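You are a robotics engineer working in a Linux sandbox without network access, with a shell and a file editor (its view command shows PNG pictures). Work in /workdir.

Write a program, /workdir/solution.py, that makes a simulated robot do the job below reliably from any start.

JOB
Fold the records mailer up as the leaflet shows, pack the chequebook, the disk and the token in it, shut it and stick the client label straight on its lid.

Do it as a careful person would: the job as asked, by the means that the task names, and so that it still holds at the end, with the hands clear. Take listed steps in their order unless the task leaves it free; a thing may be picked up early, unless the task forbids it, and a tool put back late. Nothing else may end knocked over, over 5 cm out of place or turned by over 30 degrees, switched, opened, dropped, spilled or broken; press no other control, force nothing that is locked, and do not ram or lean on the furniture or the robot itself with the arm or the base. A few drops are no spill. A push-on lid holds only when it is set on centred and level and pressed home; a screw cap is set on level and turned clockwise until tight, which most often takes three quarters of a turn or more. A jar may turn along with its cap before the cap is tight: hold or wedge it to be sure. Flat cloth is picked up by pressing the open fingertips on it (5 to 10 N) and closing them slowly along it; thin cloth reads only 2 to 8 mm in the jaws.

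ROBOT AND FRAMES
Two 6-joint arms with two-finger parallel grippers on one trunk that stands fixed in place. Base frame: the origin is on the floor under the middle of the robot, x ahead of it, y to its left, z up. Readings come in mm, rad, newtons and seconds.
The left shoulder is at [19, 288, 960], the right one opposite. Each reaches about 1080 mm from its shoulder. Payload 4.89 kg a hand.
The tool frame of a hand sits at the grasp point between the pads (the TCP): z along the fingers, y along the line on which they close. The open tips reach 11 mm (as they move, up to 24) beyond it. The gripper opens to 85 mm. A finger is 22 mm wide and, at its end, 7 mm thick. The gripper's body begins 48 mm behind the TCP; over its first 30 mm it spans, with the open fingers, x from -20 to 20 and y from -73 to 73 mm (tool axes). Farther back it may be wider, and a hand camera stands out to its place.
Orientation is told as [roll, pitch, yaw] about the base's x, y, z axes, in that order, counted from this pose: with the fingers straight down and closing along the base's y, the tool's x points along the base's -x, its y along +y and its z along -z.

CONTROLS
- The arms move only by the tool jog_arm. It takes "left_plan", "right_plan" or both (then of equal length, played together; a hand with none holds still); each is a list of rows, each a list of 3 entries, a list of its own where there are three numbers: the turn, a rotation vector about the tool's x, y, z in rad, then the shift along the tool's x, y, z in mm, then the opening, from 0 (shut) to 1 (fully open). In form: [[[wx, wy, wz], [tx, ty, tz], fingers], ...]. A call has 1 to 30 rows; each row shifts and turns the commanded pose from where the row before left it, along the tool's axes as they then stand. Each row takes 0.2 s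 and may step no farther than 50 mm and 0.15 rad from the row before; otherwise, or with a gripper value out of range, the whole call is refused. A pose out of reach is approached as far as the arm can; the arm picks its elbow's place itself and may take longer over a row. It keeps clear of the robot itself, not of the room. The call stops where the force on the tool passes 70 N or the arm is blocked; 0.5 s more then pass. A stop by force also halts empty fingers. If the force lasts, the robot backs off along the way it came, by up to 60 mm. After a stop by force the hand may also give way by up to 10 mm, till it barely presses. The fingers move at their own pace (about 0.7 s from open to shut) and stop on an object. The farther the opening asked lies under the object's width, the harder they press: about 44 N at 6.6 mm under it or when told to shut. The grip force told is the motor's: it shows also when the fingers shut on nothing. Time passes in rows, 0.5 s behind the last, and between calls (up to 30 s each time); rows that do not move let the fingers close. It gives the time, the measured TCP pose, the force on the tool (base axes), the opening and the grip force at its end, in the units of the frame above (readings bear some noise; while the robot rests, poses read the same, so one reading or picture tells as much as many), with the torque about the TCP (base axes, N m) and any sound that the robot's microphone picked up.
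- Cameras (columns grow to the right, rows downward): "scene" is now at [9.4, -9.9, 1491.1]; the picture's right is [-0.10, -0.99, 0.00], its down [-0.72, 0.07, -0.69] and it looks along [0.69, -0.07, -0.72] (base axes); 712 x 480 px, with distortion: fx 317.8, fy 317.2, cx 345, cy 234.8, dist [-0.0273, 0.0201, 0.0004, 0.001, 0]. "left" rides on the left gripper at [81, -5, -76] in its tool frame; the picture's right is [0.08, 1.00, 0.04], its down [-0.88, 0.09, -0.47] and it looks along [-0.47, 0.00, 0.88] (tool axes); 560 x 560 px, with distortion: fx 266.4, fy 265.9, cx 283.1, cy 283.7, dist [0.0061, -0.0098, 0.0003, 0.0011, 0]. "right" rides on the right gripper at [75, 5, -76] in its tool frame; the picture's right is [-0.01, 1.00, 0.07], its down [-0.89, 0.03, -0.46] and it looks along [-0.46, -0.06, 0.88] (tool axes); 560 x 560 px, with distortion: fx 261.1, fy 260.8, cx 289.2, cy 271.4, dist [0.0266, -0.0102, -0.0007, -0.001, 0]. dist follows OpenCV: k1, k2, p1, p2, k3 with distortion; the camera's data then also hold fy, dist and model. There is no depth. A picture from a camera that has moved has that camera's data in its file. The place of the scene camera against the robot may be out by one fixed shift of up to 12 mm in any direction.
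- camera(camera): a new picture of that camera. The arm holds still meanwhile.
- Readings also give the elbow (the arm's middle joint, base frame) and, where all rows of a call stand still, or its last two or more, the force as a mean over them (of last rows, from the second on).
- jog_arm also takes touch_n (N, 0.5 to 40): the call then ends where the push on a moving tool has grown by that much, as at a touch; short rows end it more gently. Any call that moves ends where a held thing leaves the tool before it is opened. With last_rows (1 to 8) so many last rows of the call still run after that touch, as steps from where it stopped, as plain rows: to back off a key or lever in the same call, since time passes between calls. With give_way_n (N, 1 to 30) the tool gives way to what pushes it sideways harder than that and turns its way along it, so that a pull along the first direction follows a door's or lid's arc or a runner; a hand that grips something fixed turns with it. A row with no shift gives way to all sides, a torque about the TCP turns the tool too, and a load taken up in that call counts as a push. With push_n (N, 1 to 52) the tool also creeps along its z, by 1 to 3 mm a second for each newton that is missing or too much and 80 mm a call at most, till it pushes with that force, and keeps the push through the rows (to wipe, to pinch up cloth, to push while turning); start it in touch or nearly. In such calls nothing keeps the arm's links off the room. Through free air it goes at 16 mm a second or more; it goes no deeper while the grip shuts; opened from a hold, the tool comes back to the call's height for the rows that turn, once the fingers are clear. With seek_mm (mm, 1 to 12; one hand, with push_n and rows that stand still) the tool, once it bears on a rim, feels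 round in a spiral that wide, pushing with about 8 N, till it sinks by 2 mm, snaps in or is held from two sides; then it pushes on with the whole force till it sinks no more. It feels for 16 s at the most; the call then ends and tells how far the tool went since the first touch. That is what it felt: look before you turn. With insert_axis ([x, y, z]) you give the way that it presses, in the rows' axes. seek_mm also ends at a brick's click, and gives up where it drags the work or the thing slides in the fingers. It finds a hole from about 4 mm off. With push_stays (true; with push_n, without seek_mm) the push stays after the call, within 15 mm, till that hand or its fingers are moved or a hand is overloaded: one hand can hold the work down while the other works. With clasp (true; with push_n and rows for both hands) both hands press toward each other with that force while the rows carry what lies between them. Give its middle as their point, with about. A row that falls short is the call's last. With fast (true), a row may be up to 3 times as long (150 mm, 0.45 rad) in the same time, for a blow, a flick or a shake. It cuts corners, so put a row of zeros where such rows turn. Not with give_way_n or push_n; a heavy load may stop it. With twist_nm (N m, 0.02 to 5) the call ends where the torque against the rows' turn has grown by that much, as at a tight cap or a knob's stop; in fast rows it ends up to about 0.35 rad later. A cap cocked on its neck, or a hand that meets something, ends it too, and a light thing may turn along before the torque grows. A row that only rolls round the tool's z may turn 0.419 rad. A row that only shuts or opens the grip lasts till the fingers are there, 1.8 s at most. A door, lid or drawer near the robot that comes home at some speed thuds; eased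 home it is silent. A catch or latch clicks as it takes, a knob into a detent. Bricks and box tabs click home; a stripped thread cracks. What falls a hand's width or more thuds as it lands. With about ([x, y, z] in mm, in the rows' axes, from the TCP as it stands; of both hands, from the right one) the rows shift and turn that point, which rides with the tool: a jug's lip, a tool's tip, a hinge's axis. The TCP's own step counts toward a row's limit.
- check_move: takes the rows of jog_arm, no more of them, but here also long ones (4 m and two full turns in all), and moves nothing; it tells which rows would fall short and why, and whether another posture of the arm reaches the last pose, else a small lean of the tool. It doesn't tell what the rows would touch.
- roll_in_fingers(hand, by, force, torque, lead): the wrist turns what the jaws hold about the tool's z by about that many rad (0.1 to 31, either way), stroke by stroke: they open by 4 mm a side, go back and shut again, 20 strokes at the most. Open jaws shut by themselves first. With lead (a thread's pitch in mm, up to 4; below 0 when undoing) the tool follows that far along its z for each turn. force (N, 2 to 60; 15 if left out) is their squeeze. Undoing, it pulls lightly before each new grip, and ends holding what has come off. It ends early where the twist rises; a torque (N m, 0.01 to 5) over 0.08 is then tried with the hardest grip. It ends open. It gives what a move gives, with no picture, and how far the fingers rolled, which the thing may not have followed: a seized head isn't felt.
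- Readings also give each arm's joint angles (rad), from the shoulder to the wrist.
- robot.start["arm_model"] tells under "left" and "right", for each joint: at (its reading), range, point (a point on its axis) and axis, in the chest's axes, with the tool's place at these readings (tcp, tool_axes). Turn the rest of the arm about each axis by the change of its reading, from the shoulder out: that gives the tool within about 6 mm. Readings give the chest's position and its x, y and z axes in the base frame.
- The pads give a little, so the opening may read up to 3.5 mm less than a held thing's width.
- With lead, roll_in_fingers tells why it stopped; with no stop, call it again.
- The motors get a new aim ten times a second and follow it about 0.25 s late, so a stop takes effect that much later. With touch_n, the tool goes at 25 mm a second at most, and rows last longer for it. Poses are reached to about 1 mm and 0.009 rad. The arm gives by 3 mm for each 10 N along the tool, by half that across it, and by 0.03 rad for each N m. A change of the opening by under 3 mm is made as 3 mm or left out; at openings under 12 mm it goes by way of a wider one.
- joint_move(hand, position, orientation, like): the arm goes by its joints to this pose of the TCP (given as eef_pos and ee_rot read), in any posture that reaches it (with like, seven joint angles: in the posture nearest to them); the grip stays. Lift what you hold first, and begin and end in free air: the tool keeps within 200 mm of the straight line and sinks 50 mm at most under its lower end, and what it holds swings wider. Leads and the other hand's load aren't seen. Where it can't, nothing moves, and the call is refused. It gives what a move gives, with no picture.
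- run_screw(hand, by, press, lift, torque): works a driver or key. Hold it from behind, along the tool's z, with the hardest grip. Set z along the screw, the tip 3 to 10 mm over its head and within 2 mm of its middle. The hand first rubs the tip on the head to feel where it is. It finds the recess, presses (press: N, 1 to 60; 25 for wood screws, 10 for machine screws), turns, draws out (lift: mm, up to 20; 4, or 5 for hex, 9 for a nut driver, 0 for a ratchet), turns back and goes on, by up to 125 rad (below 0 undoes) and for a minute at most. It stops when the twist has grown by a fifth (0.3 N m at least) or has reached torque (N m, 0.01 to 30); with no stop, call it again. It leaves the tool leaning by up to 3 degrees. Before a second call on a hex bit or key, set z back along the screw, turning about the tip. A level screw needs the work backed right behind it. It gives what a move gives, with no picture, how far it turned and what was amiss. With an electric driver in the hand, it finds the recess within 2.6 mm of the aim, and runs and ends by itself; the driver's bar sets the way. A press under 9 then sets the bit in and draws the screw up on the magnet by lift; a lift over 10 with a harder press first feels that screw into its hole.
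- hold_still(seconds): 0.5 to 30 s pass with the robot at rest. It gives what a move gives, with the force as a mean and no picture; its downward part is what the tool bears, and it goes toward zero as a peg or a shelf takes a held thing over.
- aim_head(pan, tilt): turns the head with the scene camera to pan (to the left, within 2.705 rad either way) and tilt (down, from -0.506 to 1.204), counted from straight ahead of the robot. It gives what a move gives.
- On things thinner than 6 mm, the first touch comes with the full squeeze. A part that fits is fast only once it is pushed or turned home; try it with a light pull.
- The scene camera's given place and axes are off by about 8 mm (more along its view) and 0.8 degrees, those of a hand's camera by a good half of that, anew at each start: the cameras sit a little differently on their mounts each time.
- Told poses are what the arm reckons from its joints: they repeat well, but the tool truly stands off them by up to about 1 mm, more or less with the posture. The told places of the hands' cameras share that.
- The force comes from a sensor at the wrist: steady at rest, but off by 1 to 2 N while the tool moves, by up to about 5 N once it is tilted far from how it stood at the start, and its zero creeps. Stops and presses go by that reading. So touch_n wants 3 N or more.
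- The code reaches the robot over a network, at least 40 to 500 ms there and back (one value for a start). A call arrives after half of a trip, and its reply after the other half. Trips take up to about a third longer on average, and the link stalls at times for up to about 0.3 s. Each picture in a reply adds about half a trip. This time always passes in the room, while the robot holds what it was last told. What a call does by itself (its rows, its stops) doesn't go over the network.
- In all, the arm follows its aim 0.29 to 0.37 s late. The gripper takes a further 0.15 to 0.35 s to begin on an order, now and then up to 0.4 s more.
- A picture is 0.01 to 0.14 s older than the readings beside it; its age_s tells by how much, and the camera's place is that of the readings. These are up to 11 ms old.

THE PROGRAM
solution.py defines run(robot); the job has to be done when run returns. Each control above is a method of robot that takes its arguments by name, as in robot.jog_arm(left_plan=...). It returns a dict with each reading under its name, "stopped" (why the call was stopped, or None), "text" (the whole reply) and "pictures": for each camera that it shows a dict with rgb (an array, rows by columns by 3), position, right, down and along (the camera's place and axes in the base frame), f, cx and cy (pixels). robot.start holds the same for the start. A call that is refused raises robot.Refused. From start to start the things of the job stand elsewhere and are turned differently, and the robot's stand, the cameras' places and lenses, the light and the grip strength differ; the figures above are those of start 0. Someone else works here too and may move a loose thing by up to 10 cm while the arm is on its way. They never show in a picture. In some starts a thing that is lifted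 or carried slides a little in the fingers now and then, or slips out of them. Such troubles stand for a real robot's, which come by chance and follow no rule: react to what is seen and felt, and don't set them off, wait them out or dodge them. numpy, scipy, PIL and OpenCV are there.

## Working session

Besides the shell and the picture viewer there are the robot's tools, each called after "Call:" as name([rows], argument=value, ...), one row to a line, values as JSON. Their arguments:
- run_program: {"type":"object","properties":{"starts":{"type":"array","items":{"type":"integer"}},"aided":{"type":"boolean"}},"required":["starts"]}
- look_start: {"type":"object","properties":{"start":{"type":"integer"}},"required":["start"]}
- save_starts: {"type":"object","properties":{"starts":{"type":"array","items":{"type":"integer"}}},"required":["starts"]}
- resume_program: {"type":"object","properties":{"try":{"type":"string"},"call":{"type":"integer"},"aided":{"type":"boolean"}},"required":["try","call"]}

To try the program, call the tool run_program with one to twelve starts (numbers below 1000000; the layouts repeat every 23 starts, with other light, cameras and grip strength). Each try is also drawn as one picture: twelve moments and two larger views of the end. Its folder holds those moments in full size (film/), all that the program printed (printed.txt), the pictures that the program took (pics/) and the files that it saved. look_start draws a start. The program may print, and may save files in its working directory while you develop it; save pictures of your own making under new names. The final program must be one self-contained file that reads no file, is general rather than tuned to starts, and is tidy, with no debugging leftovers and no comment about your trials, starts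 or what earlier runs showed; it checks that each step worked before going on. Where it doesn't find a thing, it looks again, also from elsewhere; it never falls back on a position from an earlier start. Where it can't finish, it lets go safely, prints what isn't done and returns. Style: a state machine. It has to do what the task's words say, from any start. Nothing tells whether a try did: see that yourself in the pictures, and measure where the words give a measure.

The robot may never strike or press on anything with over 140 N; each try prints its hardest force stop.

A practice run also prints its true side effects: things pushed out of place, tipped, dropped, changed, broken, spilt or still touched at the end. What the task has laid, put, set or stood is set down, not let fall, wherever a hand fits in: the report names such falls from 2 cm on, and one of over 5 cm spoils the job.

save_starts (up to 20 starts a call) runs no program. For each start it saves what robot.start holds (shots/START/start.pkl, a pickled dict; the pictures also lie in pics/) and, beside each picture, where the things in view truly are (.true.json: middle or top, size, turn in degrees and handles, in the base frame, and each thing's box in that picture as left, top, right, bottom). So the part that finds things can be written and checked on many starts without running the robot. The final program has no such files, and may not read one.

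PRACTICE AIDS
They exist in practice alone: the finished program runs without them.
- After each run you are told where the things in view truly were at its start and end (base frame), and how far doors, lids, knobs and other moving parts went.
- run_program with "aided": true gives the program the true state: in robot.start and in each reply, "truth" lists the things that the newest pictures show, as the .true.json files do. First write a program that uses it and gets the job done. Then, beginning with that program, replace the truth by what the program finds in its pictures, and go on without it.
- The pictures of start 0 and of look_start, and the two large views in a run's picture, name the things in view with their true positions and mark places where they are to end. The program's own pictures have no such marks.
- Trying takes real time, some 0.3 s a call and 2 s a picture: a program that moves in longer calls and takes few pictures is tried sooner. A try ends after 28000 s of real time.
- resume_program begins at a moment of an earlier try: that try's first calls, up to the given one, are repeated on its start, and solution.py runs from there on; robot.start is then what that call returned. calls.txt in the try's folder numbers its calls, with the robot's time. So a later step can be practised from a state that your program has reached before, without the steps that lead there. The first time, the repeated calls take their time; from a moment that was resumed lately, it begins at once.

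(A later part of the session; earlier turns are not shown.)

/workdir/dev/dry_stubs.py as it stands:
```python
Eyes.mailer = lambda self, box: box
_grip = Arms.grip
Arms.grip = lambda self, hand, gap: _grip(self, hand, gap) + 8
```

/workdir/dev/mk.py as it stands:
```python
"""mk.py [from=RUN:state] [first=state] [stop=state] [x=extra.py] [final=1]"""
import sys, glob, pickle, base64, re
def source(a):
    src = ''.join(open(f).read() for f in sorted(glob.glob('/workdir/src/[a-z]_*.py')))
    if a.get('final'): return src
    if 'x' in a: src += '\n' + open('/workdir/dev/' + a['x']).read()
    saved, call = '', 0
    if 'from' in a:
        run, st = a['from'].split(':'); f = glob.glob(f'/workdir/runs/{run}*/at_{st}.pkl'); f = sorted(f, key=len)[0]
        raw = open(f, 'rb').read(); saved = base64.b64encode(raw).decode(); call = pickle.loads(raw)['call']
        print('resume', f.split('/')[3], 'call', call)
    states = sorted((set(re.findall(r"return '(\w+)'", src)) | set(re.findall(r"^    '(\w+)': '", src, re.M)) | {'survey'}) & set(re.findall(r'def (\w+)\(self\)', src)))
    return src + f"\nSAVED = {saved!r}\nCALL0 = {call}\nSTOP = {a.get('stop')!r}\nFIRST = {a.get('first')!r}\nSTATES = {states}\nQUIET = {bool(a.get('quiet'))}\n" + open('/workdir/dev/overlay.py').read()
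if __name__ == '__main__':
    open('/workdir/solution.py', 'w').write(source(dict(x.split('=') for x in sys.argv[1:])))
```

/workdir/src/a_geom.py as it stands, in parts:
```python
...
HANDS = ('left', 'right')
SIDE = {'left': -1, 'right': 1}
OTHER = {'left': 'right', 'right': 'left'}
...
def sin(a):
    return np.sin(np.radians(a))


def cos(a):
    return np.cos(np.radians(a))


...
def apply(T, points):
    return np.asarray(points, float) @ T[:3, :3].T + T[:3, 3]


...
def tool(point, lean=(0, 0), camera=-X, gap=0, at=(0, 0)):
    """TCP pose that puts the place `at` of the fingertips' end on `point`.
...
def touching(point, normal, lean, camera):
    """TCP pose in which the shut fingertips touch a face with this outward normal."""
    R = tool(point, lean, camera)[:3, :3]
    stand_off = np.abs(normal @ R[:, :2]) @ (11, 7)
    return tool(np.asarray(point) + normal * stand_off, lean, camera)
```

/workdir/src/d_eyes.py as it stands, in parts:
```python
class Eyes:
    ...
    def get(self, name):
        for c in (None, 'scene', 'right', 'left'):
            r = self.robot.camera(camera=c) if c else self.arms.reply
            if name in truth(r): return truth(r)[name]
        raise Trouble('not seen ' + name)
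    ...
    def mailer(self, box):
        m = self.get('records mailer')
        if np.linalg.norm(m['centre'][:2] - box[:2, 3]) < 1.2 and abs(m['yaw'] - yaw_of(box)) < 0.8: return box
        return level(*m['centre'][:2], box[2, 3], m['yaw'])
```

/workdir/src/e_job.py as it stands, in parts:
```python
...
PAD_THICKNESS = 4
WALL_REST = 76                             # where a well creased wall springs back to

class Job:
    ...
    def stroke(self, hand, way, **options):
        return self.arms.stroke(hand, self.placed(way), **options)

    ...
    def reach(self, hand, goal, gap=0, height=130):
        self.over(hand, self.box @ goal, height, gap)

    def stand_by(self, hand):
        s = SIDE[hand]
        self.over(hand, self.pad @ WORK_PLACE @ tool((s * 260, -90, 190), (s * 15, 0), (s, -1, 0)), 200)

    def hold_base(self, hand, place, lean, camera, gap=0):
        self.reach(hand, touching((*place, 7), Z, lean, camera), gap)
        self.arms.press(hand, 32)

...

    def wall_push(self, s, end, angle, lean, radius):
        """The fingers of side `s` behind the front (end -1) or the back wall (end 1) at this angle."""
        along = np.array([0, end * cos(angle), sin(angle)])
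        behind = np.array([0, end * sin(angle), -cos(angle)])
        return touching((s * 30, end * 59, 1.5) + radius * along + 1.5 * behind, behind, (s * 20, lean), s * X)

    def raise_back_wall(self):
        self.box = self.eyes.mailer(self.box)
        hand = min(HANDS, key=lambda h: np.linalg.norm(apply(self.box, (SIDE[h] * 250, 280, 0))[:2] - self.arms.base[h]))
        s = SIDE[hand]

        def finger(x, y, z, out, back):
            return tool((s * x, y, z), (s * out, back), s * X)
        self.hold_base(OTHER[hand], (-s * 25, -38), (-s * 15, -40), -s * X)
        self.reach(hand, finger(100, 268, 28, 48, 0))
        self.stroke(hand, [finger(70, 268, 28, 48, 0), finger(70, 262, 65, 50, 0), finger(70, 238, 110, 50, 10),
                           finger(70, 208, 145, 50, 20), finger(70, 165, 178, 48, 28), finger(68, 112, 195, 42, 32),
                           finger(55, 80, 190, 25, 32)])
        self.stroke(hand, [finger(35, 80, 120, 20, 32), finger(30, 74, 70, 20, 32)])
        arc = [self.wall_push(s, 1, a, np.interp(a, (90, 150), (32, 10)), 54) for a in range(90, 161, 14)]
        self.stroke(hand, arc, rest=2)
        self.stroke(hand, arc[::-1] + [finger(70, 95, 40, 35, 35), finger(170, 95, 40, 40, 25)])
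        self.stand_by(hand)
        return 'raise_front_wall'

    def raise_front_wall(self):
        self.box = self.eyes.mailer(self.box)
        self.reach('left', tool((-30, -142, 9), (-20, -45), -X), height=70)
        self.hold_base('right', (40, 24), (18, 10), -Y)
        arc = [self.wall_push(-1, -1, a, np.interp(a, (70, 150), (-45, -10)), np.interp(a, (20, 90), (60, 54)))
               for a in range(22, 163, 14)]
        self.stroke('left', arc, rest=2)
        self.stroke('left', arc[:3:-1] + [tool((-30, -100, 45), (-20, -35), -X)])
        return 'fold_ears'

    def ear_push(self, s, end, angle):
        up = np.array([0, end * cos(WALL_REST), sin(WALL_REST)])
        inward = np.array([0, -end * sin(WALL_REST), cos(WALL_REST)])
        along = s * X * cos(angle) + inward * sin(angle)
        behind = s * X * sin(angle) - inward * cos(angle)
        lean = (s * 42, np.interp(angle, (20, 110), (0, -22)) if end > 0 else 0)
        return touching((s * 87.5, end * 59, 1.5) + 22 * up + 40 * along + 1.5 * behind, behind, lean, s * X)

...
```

View /workdir/start0/pics/000_scene.png

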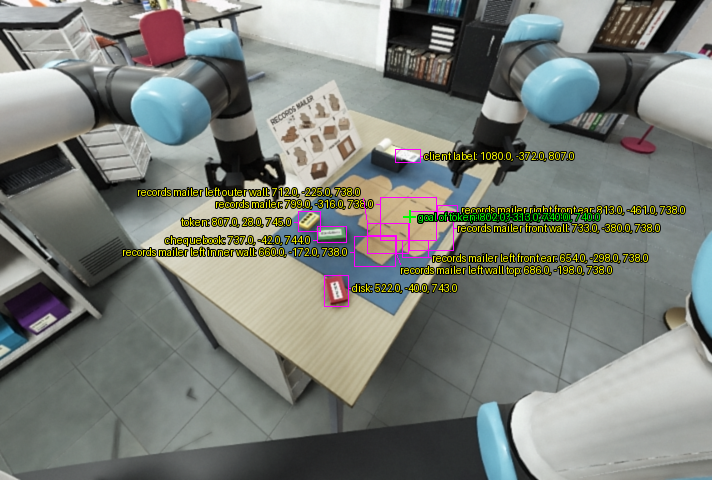

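View /workdir/runs/021_start0/film.png

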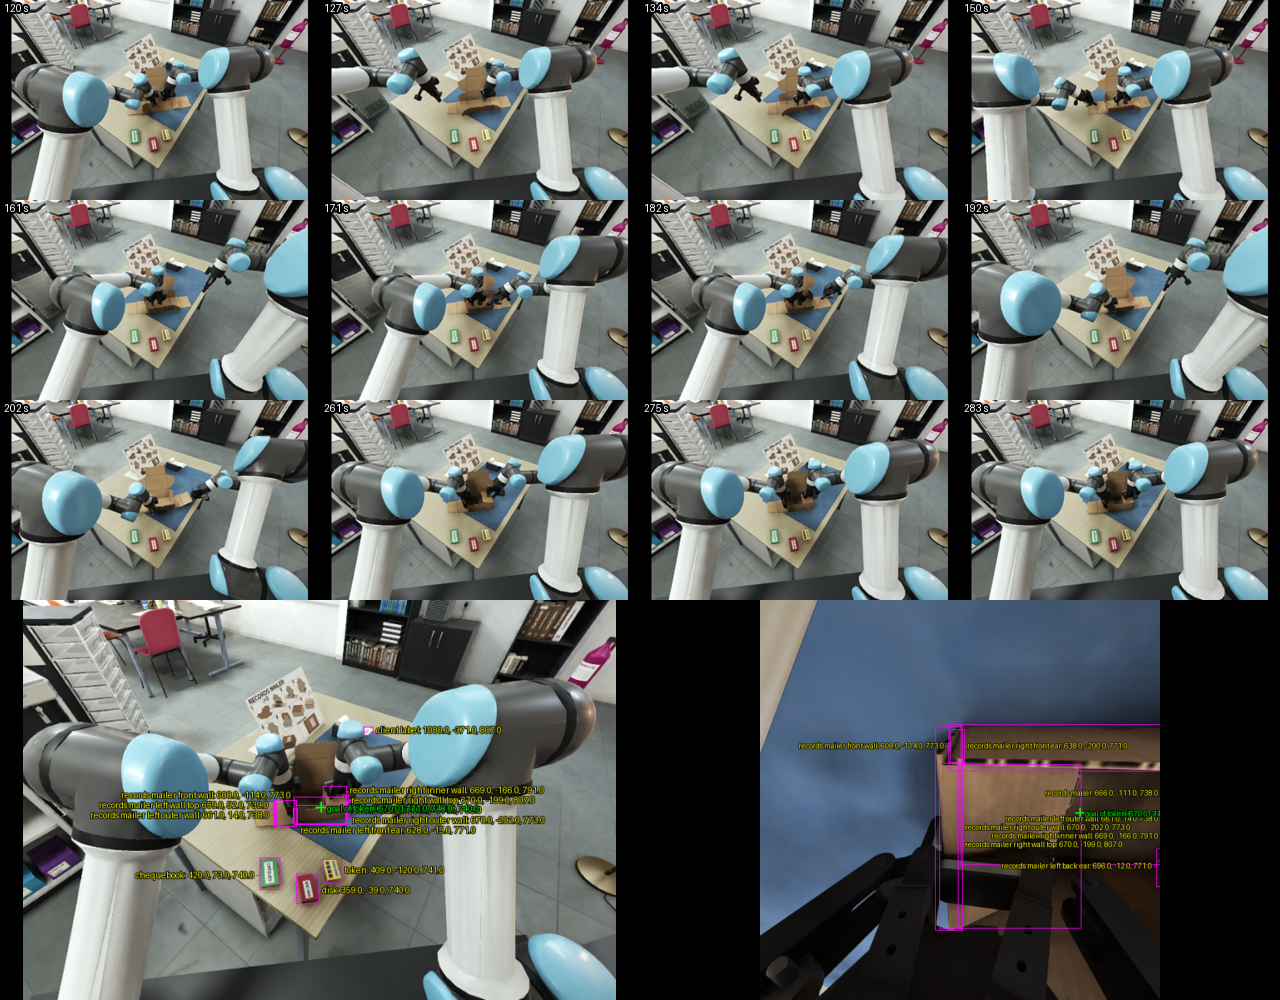

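```bash
cd /workdir && python3 - <<'E'
import json
d=json.load(open('shots/0/pics/000_scene.true.json')) if True else None
print(type(d))
for t in (d if isinstance(d,list) else d.get('things',d)): print(t)
E
ls shots/0 shots/0/pics; cat dev/layouts.py dev/kin.py dev/dry.py
```

```text
<class 'dict'>
{'name': 'records mailer', 'centre': [799.0, -316.0, 738.0], 'size': [181.0, 118.0, 3.0], 'yaw': -46.0, 'tilt': 0, 'foot_top_z': [737.0, 740.0], 'box': [380, 197, 436, 240]}
{'name': 'chequebook', 'centre': [737.0, -42.0, 744.0], 'size': [92.0, 53.0, 15.0], 'yaw': 91.0, 'tilt': 0, 'foot_top_z': [737.0, 752.0], 'box': [317, 226, 346, 242]}
{'name': 'records mailer inside', 'top': [802.0, -313.0, 740.0], 'size': [137.0, 91.0], 'yaw': -46.0}
{'name': 'disk', 'centre': [522.0, -40.0, 743.0], 'size': [82.0, 50.0, 15.0], 'yaw': 8.0, 'tilt': 3, 'foot_top_z': [733.0, 753.0], 'box': [324, 275, 348, 306]}
{'name': 'token', 'centre': [807.0, 28.0, 745.0], 'size': [70.0, 42.0, 16.0], 'yaw': 142.0, 'tilt': 0, 'foot_top_z': [737.0, 753.0], 'box': [298, 211, 320, 231]}
{'name': 'client label', 'centre': [1080.0, -372.0, 807.0], 'size': [60.0, 80.0, 0.0], 'yaw': -40.0, 'tilt': 0, 'foot_top_z': [807.0, 808.0], 'box': [395, 149, 420, 162]}
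{'name': 'records mailer left front ear', 'centre': [654.0, -298.0, 738.0], 'handles': [[643.0, -281.0, 738.0]], 'moves': 'turns', 'axis': [0.72, 0.7, 0.0], 'pivot': [671.0, -318.0, 738.0], 'now': -0.0, 'shut_open': [90.0, 0.0], 'box': [402, 240, 428, 257]}
{'name': 'records mailer front wall', 'centre': [733.0, -380.0, 738.0], 'moves': 'turns', 'axis': [-0.7, 0.72, 0.0], 'pivot': [757.0, -357.0, 738.0], 'now': 0.0, 'shut_open': [90.0, 0.0], 'box': [409, 211, 453, 250]}
{'name': 'records mailer left wall top', 'centre': [686.0, -198.0, 738.0], 'moves': 'turns', 'axis': [0.72, 0.7, 0.0], 'pivot': [688.0, -201.0, 738.0], 'now': -0.0, 'shut_open': [90.0, 0.0], 'box': [367, 235, 396, 253]}
{'name': 'records mailer left outer wall', 'centre': [712.0, -225.0, 738.0], 'moves': 'turns', 'axis': [0.72, 0.7, 0.0], 'pivot': [736.0, -250.0, 738.0], 'now': -0.0, 'shut_open': [90.0, 0.0], 'box': [367, 223, 408, 253]}
{'name': 'records mailer left inner wall', 'centre': [660.0, -172.0, 738.0], 'handles': [[642.0, -153.0, 738.0]], 'moves': 'turns', 'axis': [0.72, 0.7, 0.0], 'pivot': [684.0, -196.0, 738.0], 'now': -0.0, 'shut_open': [90.0, 0.0], 'box': [354, 236, 395, 266]}
{'name': 'records mailer right front ear', 'centre': [813.0, -461.0, 738.0], 'handles': [[830.0, -474.0, 738.0]], 'moves': 'turns', 'axis': [-0.72, -0.7, 0.0], 'pivot': [793.0, -444.0, 738.0], 'now': -0.0, 'shut_open': [90.0, 0.0], 'box': [437, 205, 457, 220]}
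shots/0:
pics
start.pkl

shots/0/pics:
000_left.json
000_left.png
000_left.true.json
000_right.json
000_right.png
000_right.true.json
000_scene.json
000_scene.png
000_scene.true.json
import json, pickle
exec(open('/workdir/dev/lib1.py').read())
def layout(n):
    d = {}
    for c in ('scene', 'left', 'right'):
        for t in json.load(open(f'/workdir/shots/{n}/pics/000_{c}.true.json'))['things']: d[t['name']] = t
    return d
HALF = [(0,-127),(87.5,-127),(116,-122.5),(141,-108.5),(141,-65),(90,-61),(160,-59.5),(167,-55.5),(236,-52.5),(236,52.5),(167,55.5),(160,59.5),(90,61),(141,65),(141,108.5),(116,122.5),(80,128),(115,144),(139.5,178),(139.5,214),(80,235),(75.5,243),(75.5,285),(55,304),(0,304)]
OUT = np.array(HALF + [(-x, y) for x, y in HALF[::-1]], float)
def rect(c, s, yaw): return np.array([[-1,-1],[1,-1],[1,1],[-1,1]]) * np.array(s[:2]) / 2 @ rz(yaw)[:2,:2].T + np.array(c[:2])
def draw(n, extra=()):
    d = layout(n); im = np.full((330, 330, 3), 255, np.uint8)
    def poly(P, col, fill=True):
        q = np.round(np.c_[130 - P[:,1]/4.5, 325 - P[:,0]/4.5]).astype(np.int32)
        cv2.fillPoly(im, [q], col) if fill else cv2.polylines(im, [q], True, col)
    L = d['client label']; R = rz(L['yaw'])[:2,:2]; l = np.array(L['centre'][:2]); pc = l - R @ [246, 43]
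    poly(rect(pc + R @ [30,140], (1400,800), L['yaw']), (190,220,230)); poly(rect(pc, (740,470), L['yaw']), (170,110,60))
    poly(rect(l + R @ [-256,329+60], (420,100), L['yaw']), (120,120,120)); poly(rect(l + R @ [0,73], (75,140), L['yaw']), (0,0,0))
    m = d['records mailer']; poly(OUT @ rz(m['yaw'])[:2,:2].T + m['centre'][:2], (100,150,190))
    for k, col in (('chequebook',(0,160,0)),('disk',(0,0,200)),('token',(0,220,240))):
        if k in d: poly(rect(d[k]['centre'], d[k]['size'], d[k]['yaw']), col)
    for y in (420,-420): poly(rect((60,y),(60,60),0), (0,0,0))
    for P in extra: poly(P, (255,0,255), False)
    cv2.putText(im, str(n), (3,15), 0, 0.5, (0,0,0))
    return im, pc, L['yaw']
if __name__ == '__main__':
    ims = []
    for n in range(23):
        im, pc, yaw = draw(n); ims.append(im); m = layout(n)['records mailer']
        print(n, pc.round(), yaw, 'blank in pad', (rz(-yaw)[:2,:2] @ (m['centre'][:2] - pc)).round(), m['yaw'] - yaw)
    ims.append(ims[0] * 0)
    cv2.imwrite('/workdir/tmp/a.png', np.vstack([np.hstack(ims[i:i+6]) for i in range(0, 24, 6)]))
class Kin:
    """Forward and inverse kinematics of one arm from robot.start['arm_model']."""
    IDX = [0, 1, 3, 4, 5, 6]
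    def __init__(s, model, chest):
        s.at = np.array(model['at'])[s.IDX]
        s.rng = np.array(model['range'])[s.IDX]
        s.pt = np.array(model['point'])[s.IDX] + chest
        s.ax = np.array([unit(a) for a in np.array(model['axis'])[s.IDX]])
        s.T0 = pose(Rot.from_matrix(np.array(model['tool_axes']).T).as_matrix(), np.array(model['tcp']) + chest)
        s.K = np.array([np.cross(np.eye(3), a) for a in s.ax])
    def fk(s, q):
        R = np.eye(3); t = np.zeros(3); pts = []; axs = []
        for i in range(6):
            pts.append(R @ s.pt[i] + t); axs.append(R @ s.ax[i])
            d = q[i] - s.at[i]; K = s.K[i]
            Ri = np.eye(3) + np.sin(d) * K + (1 - np.cos(d)) * K @ K
            t = R @ (s.pt[i] - Ri @ s.pt[i]) + t; R = R @ Ri
        return pose(R, t) @ s.T0, np.array(pts), np.array(axs)
    def ik(s, T, q, iters=60):
        q = np.array(q, float)
        for _ in range(iters):
            F, pts, axs = s.fk(q)
            e = np.r_[(T[:3, 3] - F[:3, 3]) / 300, Rot.from_matrix(T[:3, :3] @ F[:3, :3].T).as_rotvec()]
            if np.abs(e).max() < 3e-4: break
            J = np.vstack([np.cross(axs, F[:3, 3] - pts).T / 300, axs.T])
            dq = np.linalg.solve(J.T @ J + 1e-3 * np.eye(6), J.T @ e)
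            q = np.clip(q + dq * min(1, 0.3 / np.abs(dq).max()), s.rng[:, 0], s.rng[:, 1])
        return q, np.abs(e).max() < 2e-3
"""Dry run on kinematics alone: reach, joint limits, wrist height, arm-to-arm distance."""
import sys, json, pickle, io, contextlib
sys.path.insert(0, '/workdir/dev'); import mk
exec(mk.source({'quiet': 1})); Rot = Rotation
exec(open('/workdir/dev/kin.py').read())
def segd(A, B):
    a = np.concatenate([np.linspace(p, q, 8) for p, q in zip(A, A[1:])]); b = np.concatenate([np.linspace(p, q, 8) for p, q in zip(B, B[1:])])
    return np.linalg.norm(a[:, None] - b, axis=2).min()
class Fake:
    Refused = KeyError
    def __init__(s, n):
        s.start = pickle.load(open(f'/workdir/shots/{n}/start.pkl', 'rb')); d = {}
        for c in ('scene', 'left', 'right'):
            for t in json.load(open(f'/workdir/shots/{n}/pics/000_{c}.true.json'))['things']: d[t['name']] = t
        s.start['truth'] = list(d.values()); s.r = dict(s.start, stopped=None); s.z = d['records mailer']['foot_top_z'][0]
        s.k = {h: Kin(s.start['arm_model'][h], s.start['chest position']) for h in HANDS}
        s.q = {h: np.array(s.start[h + '_joint angles'])[Kin.IDX] for h in HANDS}
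        s.T = {h: Arms(s).pose(h) for h in HANDS}; s.worst = {}
    def note(s, key, v):
        f = sys._getframe(); names = []
        while f:
            if isinstance(f.f_locals.get('self'), Job) and f.f_code.co_name not in ('stroke', 'run', 'over', 'reach'): names.append(f'{f.f_code.co_name}:{f.f_lineno - f.f_code.co_firstlineno}')
            f = f.f_back
        k = (key, '<'.join(names[:2])); s.worst[k] = min(v, s.worst.get(k, 1e9))
    def chain(s, h):
        F, pts, axs = s.k[h].fk(s.q[h]); return [pts[2], pts[3], pts[4], apply(F, (0, 0, -242)), apply(F, (0, 0, -110))]
    def jog_arm(s, **kw):
        for h in HANDS:
            for w, t, g in kw.get(h + '_plan', []):
                assert np.linalg.norm(w) <= 0.15 and np.linalg.norm(t) <= 50 and 0 <= g <= 1
                if 'touch_n' in kw: t = np.array(t) * 0.4
                s.T[h] = s.T[h] @ pose(Rot.from_rotvec(w).as_matrix(), t); s.r[h + '_finger_gap'] = g * 85
                if np.linalg.norm(t) + np.linalg.norm(w) == 0: continue
                q, ok = s.k[h].ik(s.T[h], s.q[h], 25); jump = np.abs(q - s.q[h]).max(); s.q[h] = q
                if not ok: s.note('IKFAIL ' + h, -round(apart(s.k[h].fk(q)[0], s.T[h])[0]))
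                if apart(s.k[h].fk(q)[0], s.T[h])[0] > 10: raise Trouble('ik')
                elif q[2] < 0.3: s.note('stretch ' + h, round(q[2], 2))
                m = np.minimum(q - s.k[h].rng[:, 0], s.k[h].rng[:, 1] - q); m[2] = 2.86 - q[2]
                if m.min() < 0.2: s.note(f'limit{m.argmin()} ' + h, round(m.min(), 2))
                if jump > 0.45: s.note('jump ' + h, -round(jump, 2))
                c = s.chain(h); low = min(p[2] for p in c[:4]) - s.z
                if low < 100: s.note('low ' + h, round(low))
                d = segd(c, s.chain(OTHER[h]))
                if d < 150: s.note('near', round(d))
            s.r[h + '_eef_pos'] = s.T[h][:3, 3].tolist(); s.r[h + '_ee_rot'] = Rot.from_matrix(s.T[h][:3, :3] @ np.diag([-1., 1, -1])).as_euler('xyz').tolist()
        return dict(s.r, stopped='touch' if 'touch_n' in kw else None)
    def camera(s, **kw): return s.r
    aim_head = hold_still = camera
exec(open('/workdir/dev/dry_stubs.py').read())
def one(n):
    f = Fake(n)
    with contextlib.redirect_stdout(io.StringIO()) as o: run(f)
    if 'TROUBLE' in o.getvalue() or 'Not done' in o.getvalue(): print(n, [l for l in o.getvalue().split('\n') if 'TROUBLE' in l or 'Not done' in l][0][:80], end='; ')
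    return f.worst
if __name__ == '__main__':
    from multiprocessing import Pool
    ns = [int(a) for a in sys.argv[1:]] or range(23); res = {}
    for n, w in zip(ns, Pool(2).map(one, ns)):
        for k, v in w.items(): res.setdefault(k, []).append((v, n))
    print()
    for k, v in list(res.items())[:25]: print(*k, len(v), 'starts; worst', ' '.join(f'{a}@{n}' for a, n in sorted(v)[:3]))
```

```bash
cd /workdir && python3 - <<'E'
import cv2, numpy as np
im=cv2.imread('runs/021_start0/film.png')[600:1000,760:1160]
im=cv2.resize(im,None,fx=2,fy=2,interpolation=cv2.INTER_CUBIC)
im=(255*(im/255.)**0.5).astype(np.uint8)
cv2.imwrite('tmp/a.png',im[200:])
E
python3 -c "import mujoco" ; cat dev/e9.py dev/e10.py; tail -25 runs/016_start12/printed.txt
```

```text
def run(robot):
    b = Bot(robot, flat_truth(robot.start))
    z = (sind(35), 0, -cosd(35)); off = (11, 0, tip_z(55))
    b.path('right', [tool((-78, 0, 100), z, (-1, 0, 0), off), tool((-84, 0, 8), z, (-1, 0, 0), off)], g=55 / 85)
    b.cam('right')
    b.rel('right', [0, 0, -12], mm=3, touch_n=3); b.log('touch', 'right')
    b.rel('right', [0, 0, -2]); b.log('press', 'right')
    b.rel('right', [0, 0, 0], g=32 / 85); b.log('grip', 'right')
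    b.rel('right', [0, 0, 6]); b.log('lift', 'right')
    b.rel('right', [0, 0, 30], mm=10); b.log('lift', 'right')
    b.rel('right', [0, 0, -30], mm=10); b.log('lower', 'right')
    T = b.at('right')
    b.path('right', [pose(rz(a), [0, -a, 0]) @ T for a in (5, 10, 15, 20)]); b.log('turn', 'right')
    b.path('right', [shift(0, -90, 0) @ T], mm=20); b.log('moved', 'right')
    b.rel('right', [0, 0, -3]); b.rel('right', [0, 0, 0], g=55 / 85); b.rel('right', [0, 0, 100]); b.log('up', 'right')
    b.cam('right')
    b.last = robot.hold_still(seconds=0.5)
    b.M = flat_truth(b.last)
    zl = unit([1, -0.4, -1.2]); X = (-1, 0, 0); D = unit([0, 1, -1])
    lead = (0, 7, 23.8)
    P = lambda u, z, D=D: tool((40, -59 - u, z), D, X, lead)
    b.both({'left': [tool((-50, 45, 120), zl, (-1, 0, 0)), tool((-50, 45, 20), zl, (-1, 0, 0))],
            'right': [P(90, 100), P(90, -4)]}, g={'left': 0, 'right': 0})
    b.cam('right')
    b.rel('left', [0, 0, -20], mm=3, touch_n=3); b.log('touch', 'left')
    b.rel('left', [0, 0, 0], still=6, push_n=25, push_stays=True, insert_axis=(b.cmd['left'][:3, :3].T @ [0, 0, -1]).tolist()); b.log('push', 'left')
    A = lambda a, r=52: P(r * cosd(a) + 1.5 * sind(a), 1.5 + r * sind(a) - 1.5 * cosd(a), unit([0, np.interp(a, [90, 150], [1, -0.05]), -1]))
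    b.path('right', [A(a) for a in range(0, 90, 10)], mm=15)
    for top in (90, 110, 130, 150, 165, 178):
        b.path('right', [A(a) for a in list(range(90, top, 10)) + [top]], mm=15, still=3); b.log(f'at {top}', 'right')
        stop = np.linalg.norm(b.F('right')) > 22
        b.path('right', [A(a) for a in range(top, 89, -20)] + [A(90), P(66, 45)], mm=25); b.log('rel', 'right')
        if stop: break
    b.cam('right', 'left')
def run(robot):
    b = Bot(robot, pose(rz(-34), [732, -246, 735]))
    D = (0, 0, -1); X = (0, -1, 0); O = ['F', 'RFe', 'LFe']
    b.path('right', [tool((40, -135, 40), unit([0, 1, -1]), (-1, 0, 0)), tool((125, -135, 30), D, X)])
    def E(e, r=36):
        n = 1.5 + 7 * abs(sind(e)) + 11 * abs(cosd(e))
        return tool((87.5 + r * cosd(e) + n * sind(e), -59 + r * sind(e) - n * cosd(e), 30), D, X)
    b.cam('right')
    for top in (0, 40, 90, 135):
        b.path('right', [E(e) for e in list(range(-40, top, 20)) + [top]], still=2); b.log(f'at {top}', 'right', O)
        b.path('right', [E(e) for e in range(top, -41, -25)] + [E(-45)]); b.log('rel', 'right', O)
    b.rel('right', [0, 0, 70])
    b.path('right', [tool((30, -35, 100), D, X), tool((30, -35, 50), D, X)])
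    A = lambda a, r=50: tool((30, -59 - r * cosd(a) + 1.5, 1.5 + r * sind(a) + 1), D, X, (11, 0, 23.8))
    for top in (75, 60, 40, 10):
        b.path('right', [A(a) for a in list(range(90, top, -20)) + [top]], still=2); b.log(f'at {top}', 'right', O)
        b.path('right', [A(a) for a in range(top, 100, 25)] + [A(100)]); b.log('rel', 'right', O)
87 at 0 r [123.5 -71.4  29.9] F [-0.1 -0.4  0. ] g 0.0   M[732, -247, 736] y-34 t0 F=90 LFe=-39 RFe=-1
89 rel r [103.1 -94.1  29.6] F [ 0.3 -0.2 -0.3] g 0.0   M[732, -247, 736] y-34 t0 F=90 LFe=-39 RFe=-15
92 at 40 r [124.7 -47.7  30.1] F [ 1.9 -4.5  0.2] g 0.0   M[733, -246, 736] y-33 t0 F=94 LFe=-39 RFe=35
94 rel r [102.7 -94.2  29.8] F [0.3 0.4 0. ] g 0.0   M[733, -246, 736] y-33 t0 F=91 LFe=-39 RFe=5
97 at 90 r [105.2 -27.   34.5] F [ 24.4 -12.7   7.7] g 0.0   M[735, -242, 736] y-31 t0 F=92 LFe=-39 RFe=89
99 rel r [103.  -94.7  30.2] F [ 0.2  0.1 -0.3] g 0.0   M[735, -242, 736] y-31 t0 F=91 LFe=-39 RFe=46
102 at 135 r [ 84.5 -29.6  34.7] F [ 33.9 -14.5   6.8] g 0.0   M[720, -225, 739] y-33 t1 F=93 LFe=-39 RFe=78
106 rel r [102.8 -94.3  29.9] F [ 0.3  0.1 -0.2] g 0.0   M[722, -226, 736] y-33 t0 F=91 LFe=-39 RFe=46
111 at 75 r [ 30.4 -59.6  65.6] F [-2.7 -5.5 32.7] g 0.0   M[722, -227, 736] y-33 t0 F=70 LFe=-39 RFe=46
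112 rel r [ 30.7 -36.2  69.3] F [-5.3 -0.4 38.1] g 0.0   M[722, -227, 736] y-33 t0 F=90 LFe=-38 RFe=46
115 at 60 r [ 35.4 -72.7  60.6] F [ 7.8 -6.9 31. ] g 0.0   M[722, -230, 737] y-31 t1 F=59 LFe=-31 RFe=46
116 rel r [ 33.4 -35.9  69.2] F [ 3.3  0.3 36.1] g 0.0   M[722, -230, 736] y-31 t0 F=91 LFe=-30 RFe=46
118 at 40 r [ 29.3 -85.   34.8] F [-0.1  0.9 -0.2] g 0.0   M[722, -230, 736] y-30 t0 F=34 LFe=-8 RFe=46
120 rel r [ 29.6 -38.7  51.7] F [ 0.1 -0.7 -0.2] g 0.0   M[722, -230, 736] y-30 t0 F=62 LFe=-23 RFe=46
123 at 10 r [ 29.3 -96.   11.1] F [-0.2  0.3  1. ] g 0.0   M[722, -231, 736] y-30 t0 F=8 LFe=-5 RFe=45
125 rel r [ 29.5 -38.3  51.6] F [ 0.1 -0.8 -0.3] g 0.0   M[722, -231, 736] y-30 t0 F=37 LFe=-9 RFe=45
```

View /workdir/tmp/a.png

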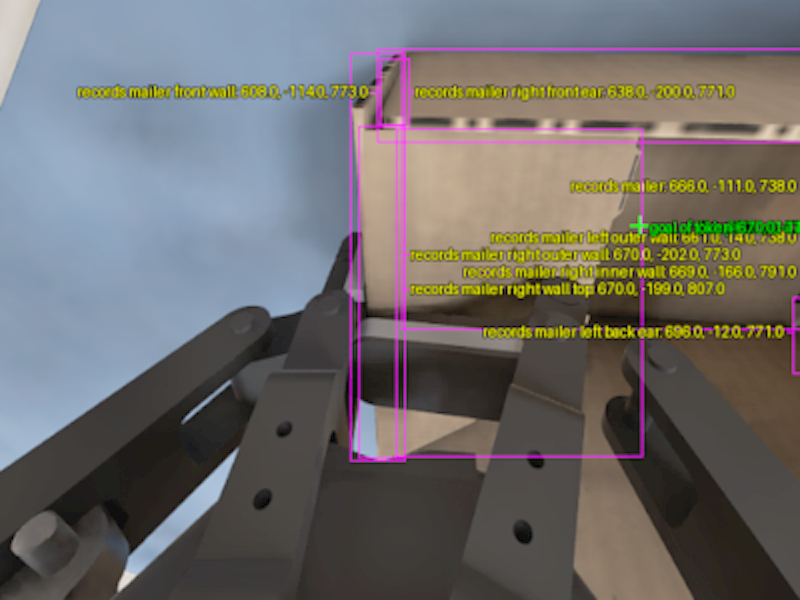

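```bash
cd /workdir && grep -E " at | rel " runs/015_start12/printed.txt | cut -c1-170; sed -n 1,200p runs/019_start0/printed.txt | cut -c1-170; cat runs/018_start0/printed.txt | cut -c1-150 | head -60
```

```text
38 at 90 r [ 40.3 -66.   48.8] F [ 2.3 -3.2  0.4] g 0.0   M[731, -245, 736] y-34 t0 F=82 RFe=1
41 rel r [  40.  -129.6   39.2] F [ 1.5 -0.2 -0.2] g 0.0   M[731, -246, 736] y-34 t0 F=41 RFe=1
44 at 110 r [ 40.4 -49.2  46.1] F [ 2.1 -3.2  0.4] g 0.0   M[732, -246, 736] y-34 t0 F=101 RFe=1
46 rel r [  40.2 -129.7   39.3] F [ 1.1 -0.1 -0.6] g 0.0   M[732, -246, 736] y-34 t0 F=52 RFe=1
50 at 130 r [ 40.7 -34.   39.7] F [ 0.9 -3.9 -0.2] g 0.0   M[732, -246, 736] y-34 t0 F=121 RFe=1
53 rel r [  40.6 -130.3   39.3] F [ 1.4  0.1 -0.4] g 0.0   M[732, -246, 736] y-34 t0 F=64 RFe=1
58 at 150 r [ 40.7 -23.8  30.9] F [-1.7 -6.5  4.7] g 0.0   M[732, -246, 736] y-34 t0 F=140 LFe=-10 RFe=-10 RT=1
62 rel r [  40.1 -130.7   39.6] F [ 1.6  0.2 -0.4] g 0.0   M[732, -246, 736] y-34 t0 F=76 LFe=-1 RFe=-1
67 at 165 r [ 40.8 -18.2  23.2] F [-3.7 -7.1 14.2] g 0.0   M[732, -246, 736] y-34 t0 F=150 LFe=-40 RFe=-40 RT=1
71 rel r [  40.4 -130.3   39.5] F [ 1.6  0.2 -0.5] g 0.0   M[732, -246, 736] y-34 t0 F=84 LFe=-20 RFe=-20
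76 at 178 r [ 40.6 -15.2  15.7] F [-6.1 -5.9 23.7] g 0.0   M[732, -246, 736] y-34 t0 F=161 LFe=-77 RFe=-77 RBe=1 RT=1
79 rel r [  40.6 -131.1   39.5] F [ 1.3  0.1 -0.7] g 0.0   M[732, -246, 736] y-34 t0 F=90 LFe=-39 RFe=-39
== raise_back_wall call 32 t=77
33 hold_base:1 R 24,-39,14 F2,-3,0 g0.0 M(0,-1,1 y0 t0) F=21 B=13 
34 hold_base:2 R 24,-39,7 F2,-6,32 g0.0 M(0,-1,0 y0 t0) F=19 
35 raise_bac:8 L -100,268,28 F4,1,-1 g0.0 
36 raise_bac:9 L -55,81,190 F2,1,-1 g0.0 B=80 Lid=9 Tk=2 
37 raise_bac:12 L -30,75,70 F2,2,0 g0.0 B=84 Lid=7 
38 raise_bac:14 L -30,20,35 F3,17,14 g0.0 B=145 Lid=-20 LBe=-21 RBe=-21 
39 raise_bac:15 L -170,96,40 F3,1,-1 g0.0 B=69 LW=2 LBe=-7 
40 stand_by:2 L -259,-90,190 F1,1,0 g0.0 Lid=-5 RBe=-7 
== raise_front_wall call 40 t=104
41 raise_fro:2 L -30,-142,10 F3,0,0 g0.0 
42 hold_base:1 R 24,-39,11 F2,-3,-1 g0.0 
43 hold_base:1 R 40,25,11 F-1,1,0 g0.0 
44 hold_base:2 R 40,24,5 F-1,-10,34 g0.0 
45 raise_fro:6 L -29,-13,29 F3,-13,11 g0.0 M(-1,3,0 y-1 t0) F=152 B=68 LFe=-46 RFe=-46 
46 raise_fro:7 L -31,-99,45 F3,0,0 g0.0 F=79 LFe=-26 RFe=-26 
== fold_ears call 46 t=122
47 stand_by:2 L -255,-97,191 F2,-1,-1 g0.0 M(0,0,0 y0 t0) 
48 hold_base:1 R 41,22,9 F-1,1,0 g0.0 
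49 hold_base:1 R 20,-0,10 F0,0,0 g50.4 
50 hold_base:2 R 19,-0,4 F1,-11,32 g51.6 
51 fold_ears:8 L -164,-98,24 F3,0,-1 g0.0 
52 fold_ears:9 L -71,-25,30 F2,0,-1 g0.0 M(9,5,0 y1 t0) B=66 LFe=118 
53 fold_ears:10 L -165,-8,30 F4,0,-1 g0.0 F=78 LFe=60 
54 fold_ears:8 L -165,98,24 F4,-1,-1 g0.0 
55 fold_ears:9 L -71,24,29 F3,0,-1 g0.0 B=75 LBe=114 
56 fold_ears:10 L -165,8,29 F4,0,-2 g0.0 B=70 LBe=59 
57 stand_by:2 R 11,-6,6 F0,1,0 g49.6 M(-2,-1,0 y0 t0) right hand): the held thing left the tool;
TROUBLE the right hand was stopped: stopped in row 1 (right hand): the held thing left the tool; the commanded pose is now the measured one
END F=78 B=70 Lid=-5 Tk=2 LBe=59 RBe=-7 LW=2 LFe=60 RFe=-26
== survey call 0 t=0
== clear_space call 0 t=0
1 pick:3 L -240,146,48 F0,0,0 g71.2 M(0,-1,0 y0 t0) 
2 pick:7 L -240,146,8 F1,0,0 g71.2 
3 pick:8 L -240,145,4 F1,0,0 g53.2 
4 clear_spa:5 L -543,-1,8 F0,0,0 g53.2 
5 set_down:1 L -543,-1,-1 F1,0,1 g53.2 left hand): the force on the tool changed 
6 set_down:3 L -543,-1,1 F1,0,0 g61.9 
7 pick:3 L -391,-7,47 F0,0,1 g68.0 
8 pick:7 L -391,-7,6 F1,0,-1 g68.0 
9 pick:8 L -391,-7,3 F1,0,0 g50.9 
10 clear_spa:5 L -505,-123,8 F1,-1,0 g50.9 
11 set_down:1 L -505,-123,2 F0,-1,0 g50.9 left hand): the force on the tool changed 
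12 set_down:3 L -505,-123,4 F0,0,0 g60.4 
13 pick:3 L -239,244,46 F0,0,0 g60.4 
14 pick:7 L -242,244,8 F0,0,0 g60.4 
15 pick:8 L -242,244,5 F0,0,1 g42.0 
16 clear_spa:5 L -413,-143,7 F0,0,-1 g42.0 
17 set_down:1 L -413,-143,1 F0,0,1 g42.0 left hand): the force on the tool changed 
18 set_down:3 L -413,-143,2 F0,0,0 g50.9 
19 clear_spa:7 L -764,211,254 F1,0,0 g50.9 
== fetch_blank call 19 t=45
20 fetch_bla:4 R -93,-0,14 F0,2,1 g55.2 
21 fetch_bla:5 R -93,-1,8 F0,1,2 g55.2 right hand): the force on the tool changed
22 fetch_bla:6 R -93,-1,8 F-1,1,6 g55.2 
23 fetch_bla:7 R -93,-1,8 F3,-2,12 g36.8 
24 fetch_bla:11 R -94,-0,8 F2,1,4 g36.8 M(-1,-1,0 y0 t0) 
25 fetch_bla:13 R -94,-1,9 F0,0,-1 g36.8 M(-1,-1,1 y0 t0) 
26 fetch_bla:16 R -93,21,48 F-2,2,6 g36.8 M(-1,18,42 y0 t44) B=44 
27 fetch_bla:17 R -94,-1,8 F0,0,2 g36.8 M(-1,-2,1 y0 t0) B=15 
28 fetch_bla:16 R -93,-27,51 F2,-1,6 g36.8 M(-1,-24,46 y0 t49) F=49 
29 fetch_bla:17 R -94,-2,8 F0,-2,3 g36.8 M(-1,-2,1 y0 t0) F=22 
30 fetch_bla:18 R -94,-2,8 F1,-4,10 g36.8 M(-1,-1,0 y0 t0) 
31 fetch_bla:19 R -92,-2,11 F0,-1,0 g55.6 M(-1,-1,1 y0 t0) B=13 
32 stand_by:2 R 259,-90,194 F-1,0,0 g55.6 M(-1,0,14 y0 t13) 
== raise_back_wall call 32 t=77
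33 hold_base:1 L -40,-30,15 F2,0,0 g0.0 M(0,-1,1 y0 t0) 
34 hold_base:2 L -39,-30,5 F-1,-5,28 g0.0 M(0,-1,0 y0 t0) 
35 raise_bac:3 R 94,255,13 F-1,0,0 g0.0 
36 raise_bac:4 R 54,77,177 F11,5,12 g0.0 M(-2,2,4 y3 t2) B=85 Lid=6 Tk=-19 LO=2 
37 raise_bac:10 R 39,72,71 F-1,4,2 g0.0 M(-6,6,0 y5 t0) B=95 Lid=2 LO=1 
38 raise_bac:12 R 41,24,42 F0,22,23 g0.0 M(-3,1,0 y3 t0) B=139 Lid=-25 RW=3 LBe=-8 RBe=-8 
39 raise_bac:13 R 169,94,39 F-2,1,1 g0.0 M(-2,1,0 y2 t0) B=67 RW=1 RBe=-1 
40 raise_bac:14 R 199,-59,60 F-1,0,0 g0.0 LBe=-1 
== raise_front_wall call 40 t=102
41 raise_fro:2 L -40,-142,2 F0,0,14 g0.0 M(0,0,0 y0 t0) 
42 hold_base:1 R 45,24,14 F-1,1,1 g0.0 Lid=-8 
43 hold_base:2 R 45,24,5 F0,-8,27 g0.0 
44 raise_fro:6 L -39,-21,29 F2,-12,10 g0.0 M(-2,3,0 y-1 t0) F=146 B=65 LFe=-25 RFe=-25 
45 raise_fro:7 L -39,-100,39 F2,0,0 g0.0 M(-1,4,0 y-1 t0) F=76 LFe=-9 RFe=-9 
== fold_ears call 45 t=118
46 stand_by:2 L -257,-90,189 F1,0,0 g0.0 M(0,0,0 y0 t0) 
47 hold_base:1 R 31,-2,6 F0,-2,13 g0.0 
48 hold_base:2 R 31,-2,5 F0,-8,28 g0.0 
49 fold_ears:8 L -165,-98,24 F4,0,-1 g0.0 
50 fold_ears:9 L -71,-25,30 F2,1,0 g0.0 F=80 LFe=128 
51 fold_ears:10 L -165,-8,30 F3,0,-1 g0.0 F=77 LFe=66 
52 fold_ears:8 L -165,99,24 F4,-1,-1 g0.0 
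53 fold_ears:9 L -72,27,29 F-6,0,-3 g0.0 M(3,5,0 y-4 t0) B=83 LW=7 LBe=118 
54 fold_ears:10 L -165,8,30 F4,0,-1 g0.0 B=67 LBe=60 
```

```bash
cd /workdir && python3 - <<'E'
s=open('src/e_job.py').read()
a=s.index("    def wall_push("); b=s.index("    def ear_push(")
s=s[:a]+'''    def wall_push(self, s, end, angle, lean, radius):
        """The fingers of side `s` behind the front (end -1) or the back wall (end 1) at this angle."""
        along = np.array([0, end * cos(angle), sin(angle)])
        behind = np.array([0, end * sin(angle), -cos(angle)])
        give = np.interp(angle, (130, 145, 162), (0, 7, 13))
        return touching((s * 30, end * 59, 1.5 - give) + radius * along + 1.5 * behind, behind, (s * 20, lean), s * X)

    def raise_back_wall(self):
        self.box = self.eyes.mailer(self.box)
        hand = min(HANDS, key=lambda h: np.linalg.norm(apply(self.box, (SIDE[h] * 250, 280, 0))[:2] - self.arms.base[h]))
        s = SIDE[hand]

        def finger(x, y, z, out, back):
            return tool((s * x, y, z), (s * out, back), s * X)
        self.hold_base(OTHER[hand], (-s * 25, -38), (0, -38), -Y, 40)
        self.reach(hand, finger(100, 268, 28, 48, 0))
        self.stroke(hand, [finger(70, 268, 28, 48, 0), finger(70, 262, 65, 50, 0), finger(70, 238, 110, 50, 10),
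                           finger(70, 208, 145, 50, 20), finger(70, 165, 178, 48, 28), finger(68, 112, 195, 42, 32),
                           finger(55, 80, 190, 25, 32)])
        self.stroke(hand, [finger(35, 80, 120, 20, 32), finger(30, 74, 70, 20, 32)])
        arc = [self.wall_push(s, 1, a, np.interp(a, (90, 150), (32, 10)), 54) for a in range(90, 163, 9)]
        self.stroke(hand, arc, rest=2)
        self.stroke(hand, arc[::-1] + [finger(70, 95, 40, 35, 35), finger(170, 125, 40, 40, 25)])
        self.stand_by(hand)
        return 'raise_front_wall'

    def raise_front_wall(self):
        self.box = self.eyes.mailer(self.box)
        self.hold_base('right', (40, 24), (18, 0), -Y)
        self.reach('left', tool((-30, -142, 9), (-20, -45), -X), height=70)
        arc = [self.wall_push(-1, -1, a, np.interp(a, (70, 150), (-45, -10)), np.interp(a, (20, 90), (60, 54)))
               for a in range(18, 163, 9)]
        self.stroke('left', arc, rest=2)
        self.stroke('left', arc[:6:-1] + [tool((-30, -100, 45), (-20, -35), -X)])
        return 'fold_ears'

'''+s[b:]
s=s.replace("WALL_REST = 76 ","WALL_REST = 85 ")
open('src/e_job.py','w').write(s)
E
python3 dev/dry.py; python3 dev/mk.py from=018:raise_back_wall stop=fold_ears
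```

```text
5 TROUBLE ik; 19 TROUBLE ik; 20 TROUBLE ik; 1 TROUBLE ik; 
stretch left raise_back_wall:12 3 starts; worst 0.22@6 0.25@3 0.3@0
IKFAIL left pick:3<clear_space:4 4 starts; worst -187@1 -94@19 -90@20
near clear_space:7 2 starts; worst 97@22 130@7
near tuck_in:2<roll_left_wall:4 2 starts; worst 123@22 130@7
near tuck_in:3<roll_left_wall:4 2 starts; worst 123@22 130@7
near tuck_in:5<roll_left_wall:4 2 starts; worst 126@22 133@7
near tuck_in:6<roll_left_wall:4 2 starts; worst 137@22 144@7
near stand_by:2<roll_left_wall:6 2 starts; worst 137@22 144@7
stretch left pick:3<clear_space:4 1 starts; worst 0.29@20
resume 018_start0 call 32
```

Call:
resume_program(try="018_start0", call=32, aided=true)

```text
start 0: the program ran to its end; ended at 129 s after 17 calls; force stops 0; side effects: records is still touched; picture: runs/022_start0/film.png
truly, at the start (base frame, mm): records mailer middle [799.0, -316.0, 738.0], turned -46.0 degrees; chequebook middle [737.0, -42.0, 744.0], turned 91.0 degrees; records mailer inside top [802.0, -313.0, 740.0], turned -46.0 degrees; disk middle [522.0, -40.0, 743.0], turned 8.0 degrees; token middle [807.0, 28.0, 745.0], turned 142.0 degrees; client label middle [1080.0, -372.0, 807.0], turned -40.0 degrees; records mailer left front ear middle [654.0, -298.0, 738.0], turned to -0.0 degrees (shut 90.0, open 0.0); records mailer front wall middle [733.0, -380.0, 738.0], turned to 0.0 degrees (shut 90.0, open 0.0); records mailer left wall top middle [686.0, -198.0, 738.0], turned to -0.0 degrees (shut 90.0, open 0.0); records mailer left outer wall middle [712.0, -225.0, 738.0], turned to -0.0 degrees (shut 90.0, open 0.0); records mailer left inner wall middle [660.0, -172.0, 738.0], turned to -0.0 degrees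 (shut 90.0, open 0.0); records mailer right front ear middle [813.0, -461.0, 738.0], turned to -0.0 degrees (shut 90.0, open 0.0)
truly, at the end (base frame, mm): records mailer middle [656.0, -111.0, 738.0], turned -85.0 degrees; chequebook middle [420.0, 73.0, 740.0], turned -176.0 degrees; records mailer inside top [660.0, -111.0, 740.0], turned -85.0 degrees; disk middle [359.0, -39.0, 740.0], turned 6.0 degrees; token middle [409.0, -120.0, 741.0], turned -175.0 degrees; client label middle [1080.0, -372.0, 807.0], turned -40.0 degrees; records mailer back wall middle [720.0, -105.0, 773.0], turned to 80.8 degrees (shut 90.0, open 0.0); records mailer front wall middle [595.0, -117.0, 772.0], turned to 86.0 degrees (shut 90.0, open 0.0); records mailer right back ear middle [745.0, -212.0, 769.0], turned to -35.9 degrees (shut 90.0, open 0.0); records mailer left front ear middle [569.0, -10.0, 770.0], turned to -38.9 degrees (shut 90.0, open 0.0); records mailer right outer wall middle [667.0, -236.0, 738.0], turned to 0.0 degrees (shut 90.0, open 0.0); records mailer right front ear middle [588.0, -226.0, 770.0], turned to -38.9 degrees (shut 90.0, open 0.0); records mailer right wall top middle [670.0, -274.0, 738.0], turned to 0.0 degrees (shut 90.0, open 0.0); records mailer lid middle [749.0, -103.0, 859.0], turned to -15.0 degrees (shut 90.0, open 0.0); records mailer right lid wing middle [758.0, -208.0, 859.0], turned to 0.1 degrees (shut 90.0, open 0.0); records mailer left outer wall middle [645.0, 14.0, 738.0], turned to 0.0 degrees (shut 90.0, open 0.0)
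truly, parts that move: records mailer left front ear turns from 90 (shut) to 0 (open) degrees: -0 at the start, -78.9 to 0.2 on the way, -38.9 at the end; records mailer front wall turns from 90 (shut) to 0 (open) degrees: 0 at the start, 0 to 161.7 on the way, 86 at the end; records mailer left wall top turns from 90 (shut) to 0 (open) degrees: -0 at the start, -0 to -0 on the way, 0 at the end; records mailer left outer wall turns from 90 (shut) to 0 (open) degrees: -0 at the start, -0 to 0.4 on the way, 0 at the end; records mailer left inner wall turns from 90 (shut) to 0 (open) degrees: -0 at the start, -0 to -0 on the way, 0 at the end; records mailer right front ear turns from 90 (shut) to 0 (open) degrees: -0 at the start, -78.9 to 0.1 on the way, -38.9 at the end; records mailer right inner wall turns from 90 (shut) to 0 (open) degrees: 0 at the start, 0 to 0 on the way, 0 at the end; records mailer right wall top turns from 90 (shut) to 0 (open) degrees: 0 at the start, 0 to 0 on the way, 0 at the end
== raise_back_wall call 32 t=77
33 hold_base:1 R 24,-39,16 F2,-2,0 g40.8 M(0,-1,2 y0 t2) F=21 B=13 
34 hold_base:2 R 24,-39,10 F4,-5,31 g41.5 M(0,-1,0 y0 t0) 
35 hold_base:2 R 24,-39,10 F2,-3,31 g41.2 
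36 raise_bac:8 L -100,268,28 F4,0,-1 g0.0 
37 raise_bac:9 L -56,81,189 F1,3,0 g0.0 B=80 Lid=10 Tk=2 
38 raise_bac:12 L -31,74,69 F2,2,0 g0.0 B=84 Lid=7 
39 raise_bac:14 L -30,15,22 F2,5,24 g0.0 B=160 Lid=-40 LBe=-73 RBe=-73 
40 raise_bac:15 L -171,125,39 F3,1,-1 g0.0 B=81 LBe=-36 
41 stand_by:2 L -260,-90,189 F2,0,0 g0.0 Lid=-15 RBe=-36 
== raise_front_wall call 41 t=108
42 hold_base:1 R 25,-40,17 F2,-2,0 g40.0 right hand): the held thing left the tool;
43 hold_base:1 R 25,-39,32 F2,-2,0 g40.0 
44 hold_base:1 R 40,25,10 F0,0,0 g0.0 
45 hold_base:2 R 40,25,4 F-1,-9,31 g0.0 
46 hold_base:2 R 40,25,4 F-3,3,30 g0.0 
47 raise_fro:3 L -29,-143,10 F3,-1,0 g0.0 
48 raise_fro:6 L -29,-12,23 F0,-14,22 g0.0 F=162 LFe=-79 RFe=-79 
49 raise_fro:7 L -30,-100,45 F2,-1,0 g0.0 F=86 LFe=-39 RFe=-39 
== fold_ears call 49 t=129
END F=86 B=81 Lid=-15 Tk=2 LBe=-36 RBe=-36 LFe=-39 RFe=-39
```

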